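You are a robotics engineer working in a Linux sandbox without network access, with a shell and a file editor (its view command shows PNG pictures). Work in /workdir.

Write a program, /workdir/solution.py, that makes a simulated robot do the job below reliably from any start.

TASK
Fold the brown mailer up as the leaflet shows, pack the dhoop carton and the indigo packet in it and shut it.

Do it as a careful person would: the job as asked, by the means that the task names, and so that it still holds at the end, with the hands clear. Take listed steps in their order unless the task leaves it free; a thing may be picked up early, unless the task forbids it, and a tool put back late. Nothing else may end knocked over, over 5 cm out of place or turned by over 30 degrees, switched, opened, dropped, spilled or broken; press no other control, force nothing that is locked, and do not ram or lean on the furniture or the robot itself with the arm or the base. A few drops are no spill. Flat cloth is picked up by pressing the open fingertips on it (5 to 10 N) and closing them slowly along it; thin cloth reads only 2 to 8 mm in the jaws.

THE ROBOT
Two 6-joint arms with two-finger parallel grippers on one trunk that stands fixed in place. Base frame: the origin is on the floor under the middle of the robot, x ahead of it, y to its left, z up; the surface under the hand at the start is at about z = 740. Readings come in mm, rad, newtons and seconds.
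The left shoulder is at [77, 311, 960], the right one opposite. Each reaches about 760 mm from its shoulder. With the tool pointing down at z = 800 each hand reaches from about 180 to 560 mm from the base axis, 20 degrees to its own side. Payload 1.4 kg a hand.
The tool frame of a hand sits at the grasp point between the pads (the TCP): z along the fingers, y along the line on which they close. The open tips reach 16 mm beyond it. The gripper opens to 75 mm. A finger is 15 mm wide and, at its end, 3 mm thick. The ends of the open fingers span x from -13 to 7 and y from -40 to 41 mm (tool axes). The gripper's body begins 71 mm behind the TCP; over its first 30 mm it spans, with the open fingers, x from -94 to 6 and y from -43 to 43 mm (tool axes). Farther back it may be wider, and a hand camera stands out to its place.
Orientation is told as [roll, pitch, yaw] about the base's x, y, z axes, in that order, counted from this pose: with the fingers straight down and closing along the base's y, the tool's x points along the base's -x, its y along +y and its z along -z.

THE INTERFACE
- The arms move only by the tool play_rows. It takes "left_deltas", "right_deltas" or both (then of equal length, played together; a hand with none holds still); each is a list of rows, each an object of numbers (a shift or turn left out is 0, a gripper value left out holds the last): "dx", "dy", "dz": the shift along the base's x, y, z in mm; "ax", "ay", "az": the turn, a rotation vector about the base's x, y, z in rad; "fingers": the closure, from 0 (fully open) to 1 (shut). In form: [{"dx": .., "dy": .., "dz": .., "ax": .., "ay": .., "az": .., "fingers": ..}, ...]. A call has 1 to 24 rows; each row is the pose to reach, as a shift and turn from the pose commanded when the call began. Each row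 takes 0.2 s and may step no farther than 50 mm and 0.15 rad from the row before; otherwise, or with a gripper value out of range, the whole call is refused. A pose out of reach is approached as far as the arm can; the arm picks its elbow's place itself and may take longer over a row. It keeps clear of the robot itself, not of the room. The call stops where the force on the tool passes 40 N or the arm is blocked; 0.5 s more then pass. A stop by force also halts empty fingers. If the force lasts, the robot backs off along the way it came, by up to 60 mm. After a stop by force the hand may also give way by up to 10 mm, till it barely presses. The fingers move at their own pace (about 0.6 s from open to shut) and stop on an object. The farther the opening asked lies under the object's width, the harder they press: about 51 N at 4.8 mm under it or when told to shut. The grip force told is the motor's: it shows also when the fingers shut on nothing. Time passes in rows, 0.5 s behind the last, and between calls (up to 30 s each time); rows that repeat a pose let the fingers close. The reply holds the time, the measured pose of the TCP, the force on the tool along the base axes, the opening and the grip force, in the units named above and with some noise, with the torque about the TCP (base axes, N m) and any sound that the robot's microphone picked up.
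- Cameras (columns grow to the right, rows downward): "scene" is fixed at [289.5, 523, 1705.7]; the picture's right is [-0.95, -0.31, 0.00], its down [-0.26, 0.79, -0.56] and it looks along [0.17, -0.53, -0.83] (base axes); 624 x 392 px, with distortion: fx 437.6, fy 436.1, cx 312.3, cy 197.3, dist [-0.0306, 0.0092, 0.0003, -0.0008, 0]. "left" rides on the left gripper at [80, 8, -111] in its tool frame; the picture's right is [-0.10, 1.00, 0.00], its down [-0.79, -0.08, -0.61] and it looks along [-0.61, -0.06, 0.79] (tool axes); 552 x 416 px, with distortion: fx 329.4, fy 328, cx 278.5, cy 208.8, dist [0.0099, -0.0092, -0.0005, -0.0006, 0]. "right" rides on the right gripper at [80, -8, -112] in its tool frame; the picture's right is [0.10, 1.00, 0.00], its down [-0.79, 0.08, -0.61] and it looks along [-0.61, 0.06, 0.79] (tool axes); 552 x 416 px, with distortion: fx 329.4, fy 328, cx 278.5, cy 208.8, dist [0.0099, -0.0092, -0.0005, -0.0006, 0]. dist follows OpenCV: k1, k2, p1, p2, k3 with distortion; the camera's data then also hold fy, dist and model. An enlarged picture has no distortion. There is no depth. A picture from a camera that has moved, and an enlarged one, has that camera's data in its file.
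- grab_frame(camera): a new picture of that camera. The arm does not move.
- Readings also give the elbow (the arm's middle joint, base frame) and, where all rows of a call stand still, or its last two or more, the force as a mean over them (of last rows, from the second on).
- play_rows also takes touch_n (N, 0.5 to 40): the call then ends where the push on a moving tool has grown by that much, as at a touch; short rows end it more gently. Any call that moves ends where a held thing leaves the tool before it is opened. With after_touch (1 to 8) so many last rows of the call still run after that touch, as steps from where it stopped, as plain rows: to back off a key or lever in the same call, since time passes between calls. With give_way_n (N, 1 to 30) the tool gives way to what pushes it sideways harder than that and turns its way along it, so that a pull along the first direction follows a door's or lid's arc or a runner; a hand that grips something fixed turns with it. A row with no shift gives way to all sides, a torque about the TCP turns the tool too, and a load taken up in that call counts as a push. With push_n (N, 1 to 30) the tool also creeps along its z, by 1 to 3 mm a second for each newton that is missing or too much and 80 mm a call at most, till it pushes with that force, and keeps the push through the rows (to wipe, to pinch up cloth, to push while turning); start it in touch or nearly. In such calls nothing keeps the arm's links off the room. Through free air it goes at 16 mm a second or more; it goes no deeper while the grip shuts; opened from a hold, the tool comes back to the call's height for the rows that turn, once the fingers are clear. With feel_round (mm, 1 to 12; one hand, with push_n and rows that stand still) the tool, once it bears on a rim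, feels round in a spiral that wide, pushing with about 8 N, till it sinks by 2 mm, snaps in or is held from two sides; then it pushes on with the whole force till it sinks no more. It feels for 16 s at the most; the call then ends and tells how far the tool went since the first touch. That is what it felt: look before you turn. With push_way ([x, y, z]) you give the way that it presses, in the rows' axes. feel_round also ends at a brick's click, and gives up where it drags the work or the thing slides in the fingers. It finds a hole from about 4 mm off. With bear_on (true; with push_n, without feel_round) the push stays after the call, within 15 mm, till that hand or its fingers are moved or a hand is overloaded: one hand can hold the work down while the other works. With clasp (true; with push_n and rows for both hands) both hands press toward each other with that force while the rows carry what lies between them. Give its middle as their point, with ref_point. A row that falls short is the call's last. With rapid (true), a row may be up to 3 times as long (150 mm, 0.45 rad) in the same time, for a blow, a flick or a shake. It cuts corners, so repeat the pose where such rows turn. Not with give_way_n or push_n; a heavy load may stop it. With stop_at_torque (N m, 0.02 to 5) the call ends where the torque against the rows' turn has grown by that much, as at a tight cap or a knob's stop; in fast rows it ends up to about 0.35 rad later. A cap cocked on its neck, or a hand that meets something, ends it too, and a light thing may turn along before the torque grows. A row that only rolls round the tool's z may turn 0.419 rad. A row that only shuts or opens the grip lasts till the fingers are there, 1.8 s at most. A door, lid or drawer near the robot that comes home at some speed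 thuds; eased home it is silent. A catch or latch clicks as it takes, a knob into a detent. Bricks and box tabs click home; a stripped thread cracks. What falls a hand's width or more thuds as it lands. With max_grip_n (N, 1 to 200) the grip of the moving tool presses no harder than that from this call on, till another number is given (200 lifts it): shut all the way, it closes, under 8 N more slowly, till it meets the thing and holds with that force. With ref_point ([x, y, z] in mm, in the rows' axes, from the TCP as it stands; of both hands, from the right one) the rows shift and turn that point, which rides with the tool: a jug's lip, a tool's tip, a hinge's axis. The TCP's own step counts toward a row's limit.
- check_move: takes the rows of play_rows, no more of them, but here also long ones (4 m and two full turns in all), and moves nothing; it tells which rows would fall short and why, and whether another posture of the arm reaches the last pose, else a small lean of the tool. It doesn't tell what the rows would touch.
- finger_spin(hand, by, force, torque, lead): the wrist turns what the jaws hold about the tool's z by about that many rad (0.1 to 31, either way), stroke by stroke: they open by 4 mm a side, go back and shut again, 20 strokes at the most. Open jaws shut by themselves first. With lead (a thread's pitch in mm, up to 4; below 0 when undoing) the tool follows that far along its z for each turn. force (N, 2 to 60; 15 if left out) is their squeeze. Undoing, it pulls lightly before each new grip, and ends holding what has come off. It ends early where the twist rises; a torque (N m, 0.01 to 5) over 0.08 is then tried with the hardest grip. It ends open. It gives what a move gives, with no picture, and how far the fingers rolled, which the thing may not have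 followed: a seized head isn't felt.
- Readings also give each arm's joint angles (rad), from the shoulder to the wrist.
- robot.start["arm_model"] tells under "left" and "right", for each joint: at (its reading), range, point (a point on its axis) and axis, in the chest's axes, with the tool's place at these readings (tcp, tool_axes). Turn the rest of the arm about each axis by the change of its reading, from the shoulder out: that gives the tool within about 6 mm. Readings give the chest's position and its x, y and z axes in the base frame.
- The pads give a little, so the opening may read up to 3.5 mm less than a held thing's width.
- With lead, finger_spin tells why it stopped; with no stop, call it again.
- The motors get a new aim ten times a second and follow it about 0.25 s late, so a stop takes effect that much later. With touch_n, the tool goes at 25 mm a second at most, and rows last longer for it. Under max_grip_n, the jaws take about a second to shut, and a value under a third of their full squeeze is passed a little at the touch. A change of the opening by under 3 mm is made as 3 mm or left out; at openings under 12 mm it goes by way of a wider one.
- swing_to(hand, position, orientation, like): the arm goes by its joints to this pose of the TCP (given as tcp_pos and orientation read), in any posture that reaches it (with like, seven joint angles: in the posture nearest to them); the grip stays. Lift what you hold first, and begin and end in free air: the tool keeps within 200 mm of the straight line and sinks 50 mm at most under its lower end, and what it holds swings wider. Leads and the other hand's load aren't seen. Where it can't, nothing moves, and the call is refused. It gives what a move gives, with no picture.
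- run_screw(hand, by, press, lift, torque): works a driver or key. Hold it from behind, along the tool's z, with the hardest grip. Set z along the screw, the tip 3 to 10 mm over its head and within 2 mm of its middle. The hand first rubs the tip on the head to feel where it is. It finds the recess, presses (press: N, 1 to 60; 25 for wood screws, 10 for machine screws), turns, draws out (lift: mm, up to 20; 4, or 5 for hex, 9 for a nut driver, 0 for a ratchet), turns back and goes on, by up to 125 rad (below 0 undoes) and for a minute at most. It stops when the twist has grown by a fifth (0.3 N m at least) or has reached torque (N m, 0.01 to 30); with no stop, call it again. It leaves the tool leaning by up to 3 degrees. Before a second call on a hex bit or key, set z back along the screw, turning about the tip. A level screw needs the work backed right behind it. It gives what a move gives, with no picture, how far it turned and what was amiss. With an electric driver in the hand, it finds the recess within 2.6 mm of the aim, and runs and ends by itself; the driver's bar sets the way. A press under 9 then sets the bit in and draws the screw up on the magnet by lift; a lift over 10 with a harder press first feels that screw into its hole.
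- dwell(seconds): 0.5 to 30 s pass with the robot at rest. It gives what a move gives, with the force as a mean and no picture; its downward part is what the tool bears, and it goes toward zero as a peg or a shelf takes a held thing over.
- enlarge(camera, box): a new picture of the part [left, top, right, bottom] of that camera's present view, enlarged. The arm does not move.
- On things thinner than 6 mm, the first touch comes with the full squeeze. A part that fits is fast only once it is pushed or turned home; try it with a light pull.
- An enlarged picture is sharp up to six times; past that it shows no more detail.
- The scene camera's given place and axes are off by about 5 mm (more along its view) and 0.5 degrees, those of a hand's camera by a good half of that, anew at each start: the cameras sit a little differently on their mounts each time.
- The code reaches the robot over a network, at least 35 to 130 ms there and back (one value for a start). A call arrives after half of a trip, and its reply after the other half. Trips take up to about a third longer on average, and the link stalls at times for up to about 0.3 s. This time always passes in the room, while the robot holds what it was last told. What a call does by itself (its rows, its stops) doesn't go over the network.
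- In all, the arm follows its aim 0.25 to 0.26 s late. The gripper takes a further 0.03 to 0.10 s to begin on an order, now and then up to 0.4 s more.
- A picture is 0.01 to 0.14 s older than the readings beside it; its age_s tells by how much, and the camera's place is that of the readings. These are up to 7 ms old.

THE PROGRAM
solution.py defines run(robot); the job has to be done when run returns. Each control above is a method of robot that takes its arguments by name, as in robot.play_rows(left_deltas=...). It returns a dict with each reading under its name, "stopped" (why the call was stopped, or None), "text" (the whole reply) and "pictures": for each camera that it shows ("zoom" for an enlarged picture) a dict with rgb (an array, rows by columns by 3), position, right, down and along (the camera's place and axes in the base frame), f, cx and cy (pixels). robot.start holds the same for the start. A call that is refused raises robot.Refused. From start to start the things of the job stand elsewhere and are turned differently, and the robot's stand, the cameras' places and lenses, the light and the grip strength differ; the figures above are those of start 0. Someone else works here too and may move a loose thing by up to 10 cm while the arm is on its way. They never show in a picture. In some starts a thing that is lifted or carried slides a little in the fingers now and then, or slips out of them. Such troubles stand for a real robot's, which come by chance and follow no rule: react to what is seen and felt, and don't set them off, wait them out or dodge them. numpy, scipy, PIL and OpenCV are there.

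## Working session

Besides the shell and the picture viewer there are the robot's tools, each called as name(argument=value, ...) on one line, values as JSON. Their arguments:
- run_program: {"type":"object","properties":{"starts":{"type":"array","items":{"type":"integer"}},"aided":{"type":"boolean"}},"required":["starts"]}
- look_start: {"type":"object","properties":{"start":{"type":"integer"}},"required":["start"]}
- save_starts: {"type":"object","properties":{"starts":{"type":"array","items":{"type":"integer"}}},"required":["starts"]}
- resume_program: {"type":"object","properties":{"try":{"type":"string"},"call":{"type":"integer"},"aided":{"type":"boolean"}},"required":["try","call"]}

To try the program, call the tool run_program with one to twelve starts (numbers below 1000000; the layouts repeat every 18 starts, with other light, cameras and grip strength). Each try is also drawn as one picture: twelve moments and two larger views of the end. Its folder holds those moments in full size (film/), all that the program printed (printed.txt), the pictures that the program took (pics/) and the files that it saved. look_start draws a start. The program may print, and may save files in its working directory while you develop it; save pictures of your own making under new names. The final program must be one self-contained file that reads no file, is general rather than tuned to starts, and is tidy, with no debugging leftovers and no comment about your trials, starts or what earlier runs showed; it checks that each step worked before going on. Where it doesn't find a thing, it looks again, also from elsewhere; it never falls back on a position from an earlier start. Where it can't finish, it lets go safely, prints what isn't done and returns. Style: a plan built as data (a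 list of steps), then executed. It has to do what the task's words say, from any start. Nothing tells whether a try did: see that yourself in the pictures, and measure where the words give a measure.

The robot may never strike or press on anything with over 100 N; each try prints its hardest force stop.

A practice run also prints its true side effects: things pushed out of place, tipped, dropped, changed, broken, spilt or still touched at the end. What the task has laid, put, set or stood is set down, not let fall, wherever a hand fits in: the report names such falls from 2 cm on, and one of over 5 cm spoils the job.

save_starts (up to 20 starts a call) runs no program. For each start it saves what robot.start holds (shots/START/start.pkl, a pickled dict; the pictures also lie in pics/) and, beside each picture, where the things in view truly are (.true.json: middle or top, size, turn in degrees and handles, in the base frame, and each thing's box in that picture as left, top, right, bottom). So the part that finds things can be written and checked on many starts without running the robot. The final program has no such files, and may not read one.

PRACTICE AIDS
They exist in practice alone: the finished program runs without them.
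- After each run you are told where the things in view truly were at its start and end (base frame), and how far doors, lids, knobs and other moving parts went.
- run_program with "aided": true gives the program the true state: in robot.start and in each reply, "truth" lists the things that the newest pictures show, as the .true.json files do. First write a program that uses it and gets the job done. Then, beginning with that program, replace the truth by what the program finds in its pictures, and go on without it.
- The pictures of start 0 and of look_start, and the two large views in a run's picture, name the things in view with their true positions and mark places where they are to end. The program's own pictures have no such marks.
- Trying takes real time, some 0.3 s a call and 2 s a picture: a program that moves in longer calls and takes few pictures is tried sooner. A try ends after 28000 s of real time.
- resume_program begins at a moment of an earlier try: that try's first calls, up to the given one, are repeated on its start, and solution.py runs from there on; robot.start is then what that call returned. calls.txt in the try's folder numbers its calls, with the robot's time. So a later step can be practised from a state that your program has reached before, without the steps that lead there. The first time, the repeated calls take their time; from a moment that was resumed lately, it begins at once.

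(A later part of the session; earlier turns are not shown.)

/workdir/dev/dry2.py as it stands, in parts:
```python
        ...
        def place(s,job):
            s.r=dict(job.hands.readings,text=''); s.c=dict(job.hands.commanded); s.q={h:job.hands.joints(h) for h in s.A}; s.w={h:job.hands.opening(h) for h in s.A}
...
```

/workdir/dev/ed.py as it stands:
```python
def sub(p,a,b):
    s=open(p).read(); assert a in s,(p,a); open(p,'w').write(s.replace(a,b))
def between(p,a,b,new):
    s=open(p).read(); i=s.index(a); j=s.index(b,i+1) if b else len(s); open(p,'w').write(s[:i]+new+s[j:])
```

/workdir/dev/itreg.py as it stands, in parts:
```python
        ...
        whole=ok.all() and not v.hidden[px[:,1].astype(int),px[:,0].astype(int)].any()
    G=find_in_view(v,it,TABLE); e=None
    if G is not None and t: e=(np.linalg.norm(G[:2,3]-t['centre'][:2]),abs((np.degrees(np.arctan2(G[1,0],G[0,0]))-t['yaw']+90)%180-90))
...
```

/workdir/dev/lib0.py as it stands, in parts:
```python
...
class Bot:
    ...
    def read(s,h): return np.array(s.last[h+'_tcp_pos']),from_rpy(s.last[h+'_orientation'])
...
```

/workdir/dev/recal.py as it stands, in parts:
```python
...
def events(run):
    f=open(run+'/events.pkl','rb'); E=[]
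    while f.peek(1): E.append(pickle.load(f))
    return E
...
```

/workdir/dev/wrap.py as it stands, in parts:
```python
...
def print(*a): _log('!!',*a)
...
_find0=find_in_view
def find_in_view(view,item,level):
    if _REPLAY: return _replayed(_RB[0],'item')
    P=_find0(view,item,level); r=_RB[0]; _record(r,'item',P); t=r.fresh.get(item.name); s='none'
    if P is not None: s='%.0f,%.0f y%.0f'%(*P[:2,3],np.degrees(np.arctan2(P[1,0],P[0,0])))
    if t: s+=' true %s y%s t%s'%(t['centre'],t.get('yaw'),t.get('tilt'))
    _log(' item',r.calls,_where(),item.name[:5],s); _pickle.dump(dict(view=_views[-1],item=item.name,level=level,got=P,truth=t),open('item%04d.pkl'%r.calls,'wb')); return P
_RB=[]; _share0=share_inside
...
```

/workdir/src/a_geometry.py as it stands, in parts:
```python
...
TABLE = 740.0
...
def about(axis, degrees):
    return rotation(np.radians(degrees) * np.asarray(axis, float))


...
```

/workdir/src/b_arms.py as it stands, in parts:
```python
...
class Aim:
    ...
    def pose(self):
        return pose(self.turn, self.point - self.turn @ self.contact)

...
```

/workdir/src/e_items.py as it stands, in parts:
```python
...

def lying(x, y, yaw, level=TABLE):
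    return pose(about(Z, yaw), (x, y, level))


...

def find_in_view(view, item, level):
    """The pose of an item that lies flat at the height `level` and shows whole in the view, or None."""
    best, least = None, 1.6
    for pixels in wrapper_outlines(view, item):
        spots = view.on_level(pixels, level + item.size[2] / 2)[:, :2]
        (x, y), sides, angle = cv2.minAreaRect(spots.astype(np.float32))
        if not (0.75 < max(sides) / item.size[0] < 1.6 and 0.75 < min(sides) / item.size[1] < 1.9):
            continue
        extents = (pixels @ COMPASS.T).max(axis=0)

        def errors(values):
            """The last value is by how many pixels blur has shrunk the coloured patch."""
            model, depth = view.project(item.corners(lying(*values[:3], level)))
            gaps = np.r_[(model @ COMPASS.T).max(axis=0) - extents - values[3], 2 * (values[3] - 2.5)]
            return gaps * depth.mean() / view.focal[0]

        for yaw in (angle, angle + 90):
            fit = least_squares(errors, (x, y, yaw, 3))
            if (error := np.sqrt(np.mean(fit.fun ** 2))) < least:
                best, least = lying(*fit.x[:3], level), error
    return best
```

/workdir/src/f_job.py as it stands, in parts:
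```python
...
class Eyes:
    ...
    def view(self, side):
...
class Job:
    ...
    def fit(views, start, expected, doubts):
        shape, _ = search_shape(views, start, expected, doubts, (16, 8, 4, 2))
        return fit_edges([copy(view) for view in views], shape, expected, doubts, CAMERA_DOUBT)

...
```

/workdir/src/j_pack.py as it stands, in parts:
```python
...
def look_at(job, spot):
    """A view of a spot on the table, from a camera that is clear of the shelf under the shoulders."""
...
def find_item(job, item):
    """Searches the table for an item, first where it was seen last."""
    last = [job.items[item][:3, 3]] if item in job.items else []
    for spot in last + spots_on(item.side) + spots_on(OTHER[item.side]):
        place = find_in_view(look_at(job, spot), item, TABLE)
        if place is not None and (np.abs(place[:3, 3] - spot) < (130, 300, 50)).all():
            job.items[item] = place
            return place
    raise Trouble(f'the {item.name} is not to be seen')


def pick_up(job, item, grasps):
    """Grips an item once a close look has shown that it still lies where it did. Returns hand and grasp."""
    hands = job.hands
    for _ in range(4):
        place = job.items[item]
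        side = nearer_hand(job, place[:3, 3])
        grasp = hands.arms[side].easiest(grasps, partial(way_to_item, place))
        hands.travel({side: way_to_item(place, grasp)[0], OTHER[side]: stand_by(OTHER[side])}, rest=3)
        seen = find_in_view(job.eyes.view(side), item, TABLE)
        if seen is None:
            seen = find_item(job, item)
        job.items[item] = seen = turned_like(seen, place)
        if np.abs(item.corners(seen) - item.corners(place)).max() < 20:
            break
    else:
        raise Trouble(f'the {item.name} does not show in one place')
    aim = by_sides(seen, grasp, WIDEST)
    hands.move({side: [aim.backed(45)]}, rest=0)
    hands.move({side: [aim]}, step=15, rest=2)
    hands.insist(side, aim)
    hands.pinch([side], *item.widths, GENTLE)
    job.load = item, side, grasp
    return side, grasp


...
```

View /tmp/a.png

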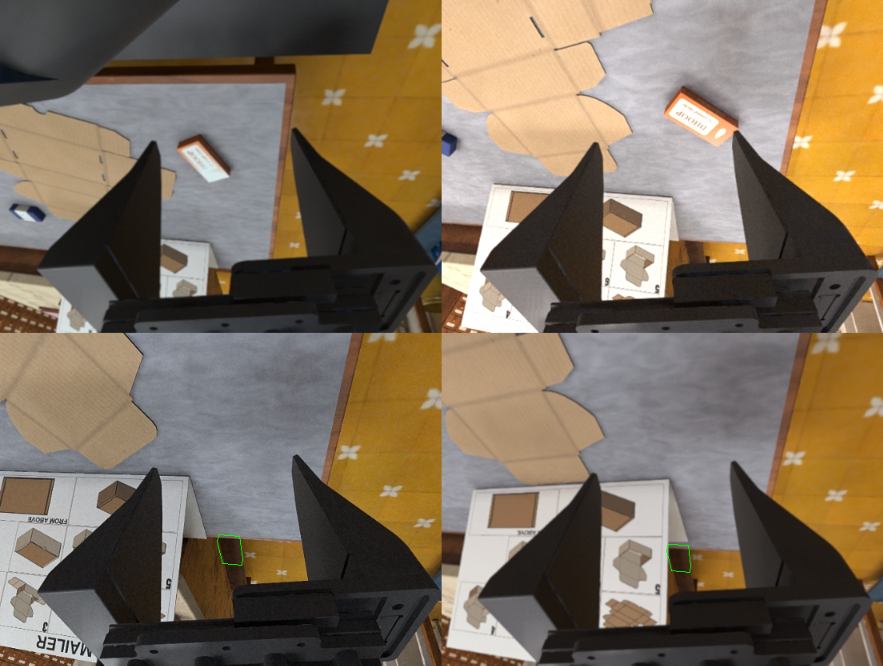

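```bash
cd /workdir && cat > /tmp/e.py <<'E'
exec(open('/workdir/dev/ed.py').read())
p='src/e_items.py'
sub(p,'''def find_in_view(view, item, level):
    """The pose of an item that lies flat at the height `level` and shows whole in the view, or None."""''','''def find_in_view(view, item, near):
    """The pose of an item that lies flat on the table not far from a spot and shows whole in the view, or None."""''')
sub(p,"level + item.size[2] / 2","TABLE + item.size[2] / 2")
sub(p,"""        extents = (pixels""","""        if abs(x - near[0]) > 130 or abs(y - near[1]) > 300:
            continue
        extents = (pixels""")
sub(p,"lying(*values[:3], level)","lying(*values[:3])")
sub(p,"lying(*fit.x[:3], level)","lying(*fit.x[:3])")
sub(p,"def lying(x, y, yaw, level=TABLE):\n    return pose(about(Z, yaw), (x, y, level))","def lying(x, y, yaw):\n    return pose(about(Z, yaw), (x, y, TABLE))")
p='src/j_pack.py'
sub(p,"""        place = find_in_view(look_at(job, spot), item, TABLE)
        if place is not None and (np.abs(place[:3, 3] - spot) < (130, 300, 50)).all():""","""        place = find_in_view(look_at(job, spot), item, spot)
        if place is not None:""")
sub(p,"find_in_view(job.eyes.view(side), item, TABLE)","find_in_view(job.eyes.view(side), item, place[:3, 3])")
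E
python3 /tmp/e.py; grep -n "lying(" src/*.py dev/dry2.py dev/wrap.py | cut -c1-140; sed -i 's/G=find_in_view(v,it,TABLE)/G=find_in_view(v,it,t["centre"] if t else (450,0,0))/' dev/itreg.py; cat dev/dry2.py | cut -c1-260; sed -n '/crease the back/,$p' runs/088_start29/log.txt | cut -c1-220 | head -12; grep " cal" runs/088_start29/log.txt | cut -c1-300
```

```text
src/e_items.py:31:def lying(x, y, yaw):
src/e_items.py:78:            model, depth = view.project(item.corners(lying(*values[:3])))
src/e_items.py:85:                best, least = lying(*fit.x[:3]), error
"""dry run of solution.py (dev build) with a perfect robot: python3 dev/dry2.py 5 7 ..."""
import sys,os,json,pickle,numpy as np
sys.path.insert(0,'/workdir/dev'); import geo
np.set_printoptions(suppress=True,linewidth=200,precision=0)
def one(n,verbose):
    st=pickle.load(open(f'/workdir/shots/{n}/start.pkl','rb')); T={}
    for c in('scene','left','right'):
        for t in json.load(open(f'/workdir/shots/{n}/pics/000_{c}.true.json'))['things']: T[t['name']]=t
    g={'__name__':'solx'}; exec(compile(open('/workdir/solution.py').read(),'solution.py','exec'),g); G=type('G',(),{k:staticmethod(v) if callable(v) and not isinstance(v,type) else v for k,v in g.items() if not k.startswith('__')})
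    m=T['brown mailer']; blank=G.Shape.flat(x=m['centre'][0],y=m['centre'][1],yaw=m['yaw']+90); out={}; low=[]; ext=[-1e9]
    class Fake:
        Refused=ValueError; dry=True
        def __init__(s):
            s.start=st; s.r=dict(st,text='',stopped=None); s.A={h:G.Arm(h,st) for h in G.SIDES}; s.K={h:geo.Kin(st['arm_model'][h],geo.A(0,0,960.2)) for h in s.A}
            s.q={h:a.home for h,a in s.A.items()}; s.c={h:a.tool for h,a in s.A.items()}; s.step=''; s.job=None; s.w={h:75 for h in s.A}; s.free=False; s.n=0
        def place(s,job):
            s.r=dict(job.hands.readings,text=''); s.c=dict(job.hands.commanded); s.q={h:job.hands.joints(h) for h in s.A}; s.w={h:job.hands.opening(h) for h in s.A}
        def note(s,k,v,info=''):
            if 'hits' in k and '-h' not in sys.argv: return
            key=(s.step,g['_where']().split('/')[-1] if verbose else '',k)
            if key not in out or v<out[key][0]: out[key]=(v,info,s.n)
        def play_rows(s,**k):
            tr_={}; s.n+=1; H=[h for h in s.A if h+'_deltas' in k]; base=dict(s.c); s.r=dict(s.r,text='heard: click, click' if 'side wall' in s.step else ''); job=s.job
            for i in range(len(k[H[0]+'_deltas'])):
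                for h in H:
                    d=k[h+'_deltas'][i]; a=s.A[h]; P=G.nudged(base[h],np.array([d[x] for x in('dx','dy','dz','ax','ay','az')])); df=G.difference(P,s.c[h]); s.c[h]=P
                    assert np.linalg.norm(df[:3])<50 and np.linalg.norm(df[3:])<.15
                    q0=s.q[h]; s.q[h],e=a.inverse(P,s.q[h]); tr_.setdefault(h,[]).append(np.degrees(np.r_[s.q[h],abs(s.q[h]-q0).max()])); s.r[h+'_tcp_pos']=P[:3,3]; s.r[h+'_orientation']=geo.to_rpy(P[:3,:3]); s.r[h+'_joint angles']=np.insert(s.q[h],2,0)
                    if 'fingers' in d: s.w[h]=s.r[h+'_width']=75*(1-d['fingers'])
                    if e>1: s.note('IK '+h[0],-e)
                    mm=np.degrees(np.minimum(s.q[h]-a.low,a.high-s.q[h]))
                    if mm.min()<3: s.note('lim %sj%d'%(h[0],mm.argmin()+1),mm.min())
                    C=G.apply(a.forward(s.q[h]+a.offsets),geo.cl(s.w[h])[0]); far=job.room[1] if job.room else blank.outline()[:,0].max()
                    if (v:=(far+15+.68*(C[:,2]-740)-C[:,0])[C[:,2]<1010].min(initial=99))<10: s.note('leaflet '+h[0],v)
                    if job.room: low.append((s.step,C[C[:,2]<768]))
                    if s.free and '-h' in sys.argv:
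                        if (v:=C[:,2].min()-740)<28: s.note('low '+h[0],v)
                        box=job.box if job.room else blank
                        for nm,p in G.PANELS.items():
                            e_,z=geo.pdist(G.apply(np.linalg.inv(box.frame(nm)),C),p.outline)
                            if (v:=np.hypot(e_,z).min()-1.5)<20: s.note(f'{h[0]} hits {nm}',v)
                (a,ra,ga),(c,rc,gc)=[geo.spheres(s.K[h],s.q[h]) for h in s.K]; D=np.linalg.norm(a[:,None]-c[None],axis=2)-ra[:,None]-rc[None]
                if D.min()<15: i,j=np.unravel_index(D.argmin(),D.shape); s.note('arms',D.min(),f'{ga[i]}/{gc[j]}')
                for h,a,r in(('l',a,ra),('r',c,rc)):
                    d=np.stack([a[:,0]-164,np.maximum(a[:,2]-862,781-a[:,2])],1); v=(np.linalg.norm(np.maximum(d,0),axis=1)+np.minimum(d.max(1),0)-r).min()
                    if v<8: s.note('shelf '+h,v)
            if any(a[2:] in s.step for a in sys.argv if a.startswith('j=')): print(s.n,s.step[:9],*[f'{h[0]} j4 {t[:,3].min():.0f}..{t[:,3].max():.0f} j5 {t[:,4].min():.0f}..{t[:,4].max():.0f} j6 {t[:,5].min():.0f}..{t[:,5].max():.0f} d{t[:,6].max():.0f}' for 
            return s.r
        def dwell(s,**k): s.n+=1; return s.r
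    f=Fake(); tr=G.Hands.travel
    def travel(s,*a,**k): f.free=True; tr(s,*a,**k); f.free=False
    def look(job,expected=None,*a,**k): job.box=expected or job.box
    G.Hands.travel=travel; G._Job0.look=look; G.Hands.check_grip=lambda *a,**k:None
    g['sight_blank']=lambda job,side,b:G.Sighting(side,0,0,blank,0); g['solve_calibration']=lambda arms,mounts,S:(arms,mounts,blank,np.zeros(len(S)))
    if os.path.exists('/workdir/dev/dryitems.py'): exec(open('/workdir/dev/dryitems.py').read(),dict(locals(),np=np))
    g['print']=lambda *a:out.update({(f.step,'',' '.join(map(str,a))[:90]):(0,'',0)})
    d=f'/tmp/dry{n}'; os.makedirs(d,exist_ok=True); os.chdir(d); open('log.txt','w'); g['run'](f)
    L=open('log.txt').read(); txt=f'--- {n}: {f.n} calls '+(L[L.index('CRASH'):].split('\n')[0] if 'CRASH' in L else ''); last=None
    for (step,wh,k),(v,info,c) in out.items():
        txt+=('' if step==last else '\n  '+step+':')+f' [{wh+" "*bool(wh)}{k} {v:.0f}{" "*bool(info)}{info}{f" @{c}"*verbose}]'; last=step
    pickle.dump((low,f.job.room,f.job.lane),open('low.pkl','wb'))
    return txt
if __name__=='__main__':
    from multiprocessing import Pool
    N=[int(a) for a in sys.argv[1:] if a.isdigit()] or range(18)
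    for t in Pool(2).starmap(one,[(n,'-v' in sys.argv) for n in N],1): print(t)
== crease the back wall call 84 t=135 real 145
  >> 86 hold_flaps/play_once left hand out of reach, approached as far as the arm can: row 3 (row 3: the arm would meet the robot's body; short by 4.0 mm and 0.0 rad)
  >> 87 hold_flaps/play_once left hand out of reach, approached as far as the arm can: row 1 (row 1: the arm would meet the robot's body; short by 23.0 mm and 0.017 rad) | right hand out of reach, approached as far as th
!! crease the back wall: the left hand could not get to its aim
 look 98 take_stock q0.94 n345 err[-0.9 0.1 -0.1] 293,-57,0 y0.6 p-0 r-0 lo=1 lt=2 li=28 rfe=0(+3) ro=1(+3) rt=2 ri=31
  >> 100 hold_flaps/play_once right hand out of reach, approached as far as the arm can: row 4 (row 4: the arm would meet the robot's body; short by 4.0 mm and 0.0 rad)
  >> 101 hold_flaps/play_once left hand out of reach, approached as far as the arm can: row 1 (row 1: the arm would meet the robot's body; short by 15.0 mm and 0.0 rad) | right hand out of reach, approached as far as the
!! crease the back wall: the right hand could not get to its aim
  >> 104 release/play_once right hand out of reach, approached as far as the arm can: row 1 (row 1: the arm would meet the robot's body; short by 3.0 mm and 0.017 rad)
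 look 113 take_stock q0.94 n344 err[-0.7 -0.4 -0.1] 293,-57,0 y0.6 p-0 r-0 lfe=0(+3) lo=1 lt=2 li=28(-3) rfe=0(+3) ro=1 rt=2 ri=31(-5)
  >> 115 hold_flaps/play_once left hand out of reach, approached as far as the arm can: row 4 (row 4: the arm would meet the robot's body; short by 14.0 mm and 0.0 rad) | right hand out of reach, approached as far as the
  >> 116 hold_flaps/play_once left hand out of reach, approached as far as the arm can: row 1 (row 1: the arm would meet the robot's body; short by 16.0 mm and 0.0 rad) | right hand out of reach, approached as far as the
== find the blank call 0 t=0 real 0
 cal 17 [3.8, 1.8, 1.5, 2.0, 2.7, 4.9, 1.4, 2.4, 1.8, 2.6, 1.6, 1.3, 2.3, 2.4, 1.9, 1.4, 2.0] {'left': [-0.0, 0.3, 0.4, -0.7, 0.7, -0.0], 'right': [-0.5, -0.0, 1.1, 1.6, -0.2, -1.4]} 274,-99,0 y15.2 p0 r0 
== see that the dhoop carton is out of the way call 38 t=64 real 60
== see that the indigo packet is out of the way call 60 t=100 real 95
== raise the side flaps call 62 t=102 real 97
== bring the blank to the work place call 75 t=120 real 120
== crease the back wall call 84 t=135 real 145
```

```bash
cd /workdir && cat ev; python3 - <<'E'
import pickle
f=open('runs/088_start29/events.pkl','rb'); ev=[]
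while f.peek(1): ev.append(pickle.load(f))
for e in ev:
    if e[0] in (85,86,87,101,124,125,126) and isinstance(e[-1],dict): print(e[0],e[-1]['text'].split('\n')[0][:200], [l[:330] for l in e[-1]['text'].split('\n') if 'short' in l or 'reach' in l], e[-1]['left_joint angles'],e[-1]['right_joint angles'])
E
```

```text
#!/usr/bin/env python3
"""./ev run from to side : recorded readings"""
import sys,glob,pickle,types,numpy as np
d=glob.glob('/workdir/runs/'+sys.argv[1]+'*')[-1]; f=open(d+'/events.pkl','rb'); a,b=int(sys.argv[2]),int(sys.argv[3])
while f.peek(1):
    c,k,v=pickle.load(f)
    if a<=c<=b and isinstance(v,dict):
        print(c,'t%.1f'%v['clock'],*[f"{h[0]} {np.round(v[h+'_tcp_pos']).astype(int).tolist()} F{np.round(v[h+'_ft_force']).astype(int).tolist()} w{v[h+'_width']} g{v[h+'_grip_force']:.0f}".replace(', ',',') for h in sys.argv[4:] or('left','right')],(v['stopped'] or '')[:60])
85 clock: 138.4 [] [0.112, 0.07, 0.0, 2.583, 0.131, 1.059, 0.288] [-0.354, 0.134, 0.0, 2.435, 0.461, 0.974, -0.257]
86 clock: 139.7 ["left hand out of reach, approached as far as the arm can: row 3 (row 3: the arm would meet the robot's body; short by 4.0 mm and 0.0 rad)"] [0.148, 0.204, 0.0, 2.623, -0.075, 1.072, 0.328] [-0.309, 0.255, 0.0, 2.505, 0.236, 0.972, -0.201]
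87 clock: 140.5 ["left hand out of reach, approached as far as the arm can: row 1 (row 1: the arm would meet the robot's body; short by 23.0 mm and 0.017 rad)", "right hand out of reach, approached as far as the arm can: row 1 (row 1: the arm would meet the robot's body; short by 8.0 mm and 0.0 rad)"] [0.15, 0.206, 0.0, 2.623, -0.079, 1.072, 0.328] [-0.278, 0.269, 0.0, 2.527, 0.176, 0.972, -0.162]
101 clock: 160.9 ["left hand out of reach, approached as far as the arm can: row 1 (row 1: the arm would meet the robot's body; short by 15.0 mm and 0.0 rad)", "right hand out of reach, approached as far as the arm can: row 1 (row 1: the arm would meet the robot's body; short by 22.0 mm and 0.0 rad)"] [0.265, 0.25, 0.0, 2.604, -0.124, 1.166, 0.421] [-0.244, 0.234, 0.0, 2.55, 0.159, 1.037, -0.129]
124 clock: 188.6 ["left hand out of reach, approached as far as the arm can: row 1 (row 1: the arm would meet the robot's body; short by 16.0 mm and 0.0 rad)", "right hand out of reach, approached as far as the arm can: row 1 (row 1: the arm would meet the robot's body; short by 11.0 mm and 0.0 rad)"] [0.208, 0.208, 0.0, 2.616, -0.079, 1.131, 0.375] [-0.241, 0.243, 0.0, 2.548, 0.157, 1.035, -0.127]
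125 clock: 189.4 ["left hand out of reach, approached as far as the arm can: row 1 (row 1: the arm would meet the robot's body; short by 17.0 mm and 0.0 rad)", "right hand out of reach, approached as far as the arm can: row 1 (row 1: the arm would meet the robot's body; short by 11.0 mm and 0.0 rad)"] [0.209, 0.208, 0.0, 2.616, -0.079, 1.131, 0.375] [-0.241, 0.243, 0.0, 2.548, 0.157, 1.035, -0.127]
126 clock: 190.2 ["left hand out of reach, approached as far as the arm can: row 1 (row 1: the arm would meet the robot's body; short by 17.0 mm and 0.0 rad)", "right hand out of reach, approached as far as the arm can: row 1 (row 1: the arm would meet the robot's body; short by 10.0 mm and 0.0 rad)"] [0.209, 0.208, 0.0, 2.616, -0.079, 1.131, 0.375] [-0.241, 0.243, 0.0, 2.548, 0.157, 1.035, -0.127]
```

```bash
cd /workdir && sed -i 's/def find_in_view(view,item,level):/def find_in_view(view,item,near):/; s/_find0(view,item,level)/_find0(view,item,near)/; s/level=level,got/got/' dev/wrap.py; cat dev/dryitems.py | cut -c1-250; ./b; time OMP_NUM_THREADS=1 python3 dev/dry2.py | cut -c1-260
```

```text
_pr=f.play_rows
def _p(**k):
    r=_pr(**k); j=f.job
    if j.room:
        P=np.array([j.box.point(n,*(np.array(a)+(np.array(b)-a)*t)) for n,p in G.PANELS.items() for a,b in zip(p.outline,p.outline[1:]+p.outline[:1]) for t in(0,.25,.5,.75)]); low.append(('B '+f.step,P[P[:,2]<764]))
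        for it,W in TRUE.items():
            if it.name in f.step or W[2,3]>741 or 'see that' in f.step: continue
            for st_,Q in low[seen[0]:]:
                if len(Q):
                    d=np.linalg.norm(np.maximum(np.abs(G.apply(np.linalg.inv(W),Q)[:,:2])-np.array(it.size[:2])/2,0),axis=1).min()
                    if d<14: f.note(('blank' if st_[0]=='B' else 'hand')+' near '+it.name[:5],d)
        seen[0]=len(low)
    return r
seen=[0]
f.play_rows=_p
TRUE={it:G.lying(*T[it.name]['centre'][:2],T[it.name]['yaw']) for it in (G.DHOOP,G.INDIGO)}
LEFT={0:420,6:340,10:340,11:340}.get(n,max(340,T['dhoop carton']['centre'][1]+60))
class _V:
    def project(s,P): return np.c_[P[:,0]/2,P[:,1]/2+400],None
def _bare(v):
    b=np.ones((800,500),'f4'); b[int(LEFT/2+400):]=0
    for it,P in TRUE.items(): G.cv2.fillConvexPoly(b,G.cv2.convexHull(_V().project(it.corners(P))[0].astype('i4')),0)
    return b
_pd=g['put_down']
def _put(job,place):
    item,side,grasp=job.load; out[(f.step,'',f'put {grasp} {place[:3,3].round()}')]=(0,'',0); TRUE[item]=place; _pd(job,place)
g['put_down']=_put; g['bare_table']=_bare; g['find_in_view']=lambda v,it,level:TRUE[it]; G.Eyes.view=lambda s,side:_V()
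--- 0: 297 calls 
  see that the dhoop carton is out of the way: [put (180, 15, 0) [360. 330. 740.] 0]
  see that the indigo packet is out of the way: [put (0, 0, 10) [ 555. -330.  740.] 0]
  fold up the front wall: [lim lj4 1]
  pack the dhoop carton: [put (180, 15, 0) [385. -16. 743.] 0]
  pack the indigo packet: [put (0, 0, 0) [385. -16. 761.] 0]
--- 1: 284 calls 
  see that the dhoop carton is out of the way: [leaflet l 8] [put (180, 0, 10) [525. 270. 740.] 0]
  fold up the front wall: [lim lj4 0]
  pack the dhoop carton: [put (0, 15, 0) [385.   0. 743.] 0]
  pack the indigo packet: [put (0, 15, 0) [385.   0. 761.] 0]
--- 2: 296 calls 
  see that the dhoop carton is out of the way: [put (180, 15, 0) [525. 330. 740.] 0]
  see that the indigo packet is out of the way: [put (180, 15, 0) [ 570. -240.  740.] 0]
  fold up the front wall: [lim lj4 0]
  pack the dhoop carton: [put (180, 15, 0) [385.   0. 743.] 0]
  pack the indigo packet: [put (180, 15, 0) [385.   0. 761.] 0]
--- 3: 270 calls 
  fold up the front wall: [lim lj4 0]
  pack the dhoop carton: [put (0, 15, 0) [388.   0. 743.] 0]
  pack the indigo packet: [put (180, 15, 0) [388.   0. 761.] 0]
--- 4: 283 calls 
  see that the indigo packet is out of the way: [put (180, 15, 0) [ 405. -345.  740.] 0]
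  fold up the front wall: [lim lj4 0]
  pack the dhoop carton: [put (0, 15, 0) [385.   0. 743.] 0]
  pack the indigo packet: [put (180, 15, 0) [385.   0. 761.] 0]
--- 5: 284 calls 
  see that the indigo packet is out of the way: [put (180, 15, 0) [ 480. -360.  740.] 0]
  fold up the front wall: [lim lj4 0]
  pack the dhoop carton: [put (180, 15, 0) [385.   0. 743.] 0]
  pack the indigo packet: [put (0, 15, 0) [385.   0. 761.] 0]
--- 6: 291 calls 
  see that the dhoop carton is out of the way: [put (180, 0, 0) [495. 280. 740.] 0]
  fold up the front wall: [lim lj4 2]
  pack the dhoop carton: [put (180, 15, 0) [395.   0. 743.] 0]
  pack the indigo packet: [put (180, 30, 0) [395.   0. 761.] 0]
--- 7: 283 calls 
  see that the indigo packet is out of the way: [put (0, 15, 0) [ 510. -389.  740.] 0]
  fold up the front wall: [lim lj4 1]
  pack the dhoop carton: [put (180, 15, 0) [385. -14. 743.] 0]
  pack the indigo packet: [put (0, 15, 0) [385. -14. 761.] 0]
--- 8: 270 calls 
  fold up the front wall: [lim lj4 0]
  pack the dhoop carton: [put (180, 15, 0) [385.   0. 743.] 0]
  pack the indigo packet: [put (180, 30, 0) [385.   0. 761.] 0]
--- 9: 296 calls 
  see that the dhoop carton is out of the way: [put (180, -15, 0) [360. 360. 740.] 0]
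  see that the indigo packet is out of the way: [put (0, -15, 0) [ 300. -345.  740.] 0]
  fold up the front wall: [lim lj4 0]
  pack the dhoop carton: [put (180, 15, 0) [385.   0. 743.] 0]
  pack the indigo packet: [put (0, 15, 0) [385.   0. 761.] 0]
--- 10: 291 calls 
  see that the dhoop carton is out of the way: [put (180, 15, 0) [525. 268. 740.] 0]
  raise the side flaps: [shelf r 7]
  pack the dhoop carton: [put (180, 15, 0) [395.   0. 743.] 0]
  pack the indigo packet: [put (0, 15, 0) [395.   0. 761.] 0]
--- 11: 291 calls 
  see that the dhoop carton is out of the way: [put (0, 15, 0) [480. 206. 740.] 0]
  raise the side flaps: [shelf l 5]
  crease the back wall: [shelf l 3] [shelf r 4]
  fold up the front wall: [shelf l 1]
  pack the dhoop carton: [put (0, 15, 0) [395.   0. 743.] 0]
  pack the indigo packet: [put (0, 15, 0) [395.   0. 761.] 0]
--- 12: 284 calls 
  see that the indigo packet is out of the way: [put (0, 15, 10) [ 555. -210.  740.] 0]
  fold up the front wall: [lim lj4 0]
  pack the dhoop carton: [put (180, 15, 0) [385.   0. 743.] 0]
  pack the indigo packet: [put (0, 15, 0) [385.   0. 761.] 0]
--- 13: 283 calls 
  see that the dhoop carton is out of the way: [put (0, 30, 0) [495. 285. 740.] 0]
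  fold up the front wall: [lim lj4 0]
  pack the dhoop carton: [put (0, 15, 0) [385.   0. 743.] 0]
  pack the indigo packet: [put (180, 15, 0) [385.   0. 761.] 0]
--- 14: 274 calls 
  raise the side flaps: [shelf l 8]
  fold up the front wall: [lim lj4 3]
  pack the dhoop carton: [put (0, 15, 0) [385.   0. 743.] 0]
  pack the indigo packet: [put (0, 15, 0) [385.   0. 761.] 0]
--- 15: 271 calls 
  raise the side flaps: [shelf l 7]
  bring the blank to the work place: [hand near dhoop 0]
  fold up the front wall: [lim lj4 1]
  pack the dhoop carton: [put (0, 15, 0) [385.   0. 743.] 0]
  pack the indigo packet: [put (180, 15, 0) [385.   0. 761.] 0]
--- 16: 297 calls 
  see that the dhoop carton is out of the way: [put (0, 15, 0) [585. 280. 740.] 0]
  see that the indigo packet is out of the way: [put (0, 15, 0) [ 495. -334.  740.] 0]
  fold up the front wall: [lim lj4 0]
  pack the dhoop carton: [put (0, 15, 0) [385.  -4. 743.] 0]
  pack the indigo packet: [put (0, 15, 0) [385.  -4. 761.] 0]
--- 17: 283 calls 
  see that the indigo packet is out of the way: [put (0, 15, 0) [ 525. -285.  740.] 0]
  fold up the front wall: [lim lj4 0]
  pack the dhoop carton: [put (180, 15, 0) [385.   0. 743.] 0]
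  pack the indigo packet: [put (0, 15, 0) [385.   0. 761.] 0]
real	1m21.228s
user	2m39.742s
sys	0m1.040s
```

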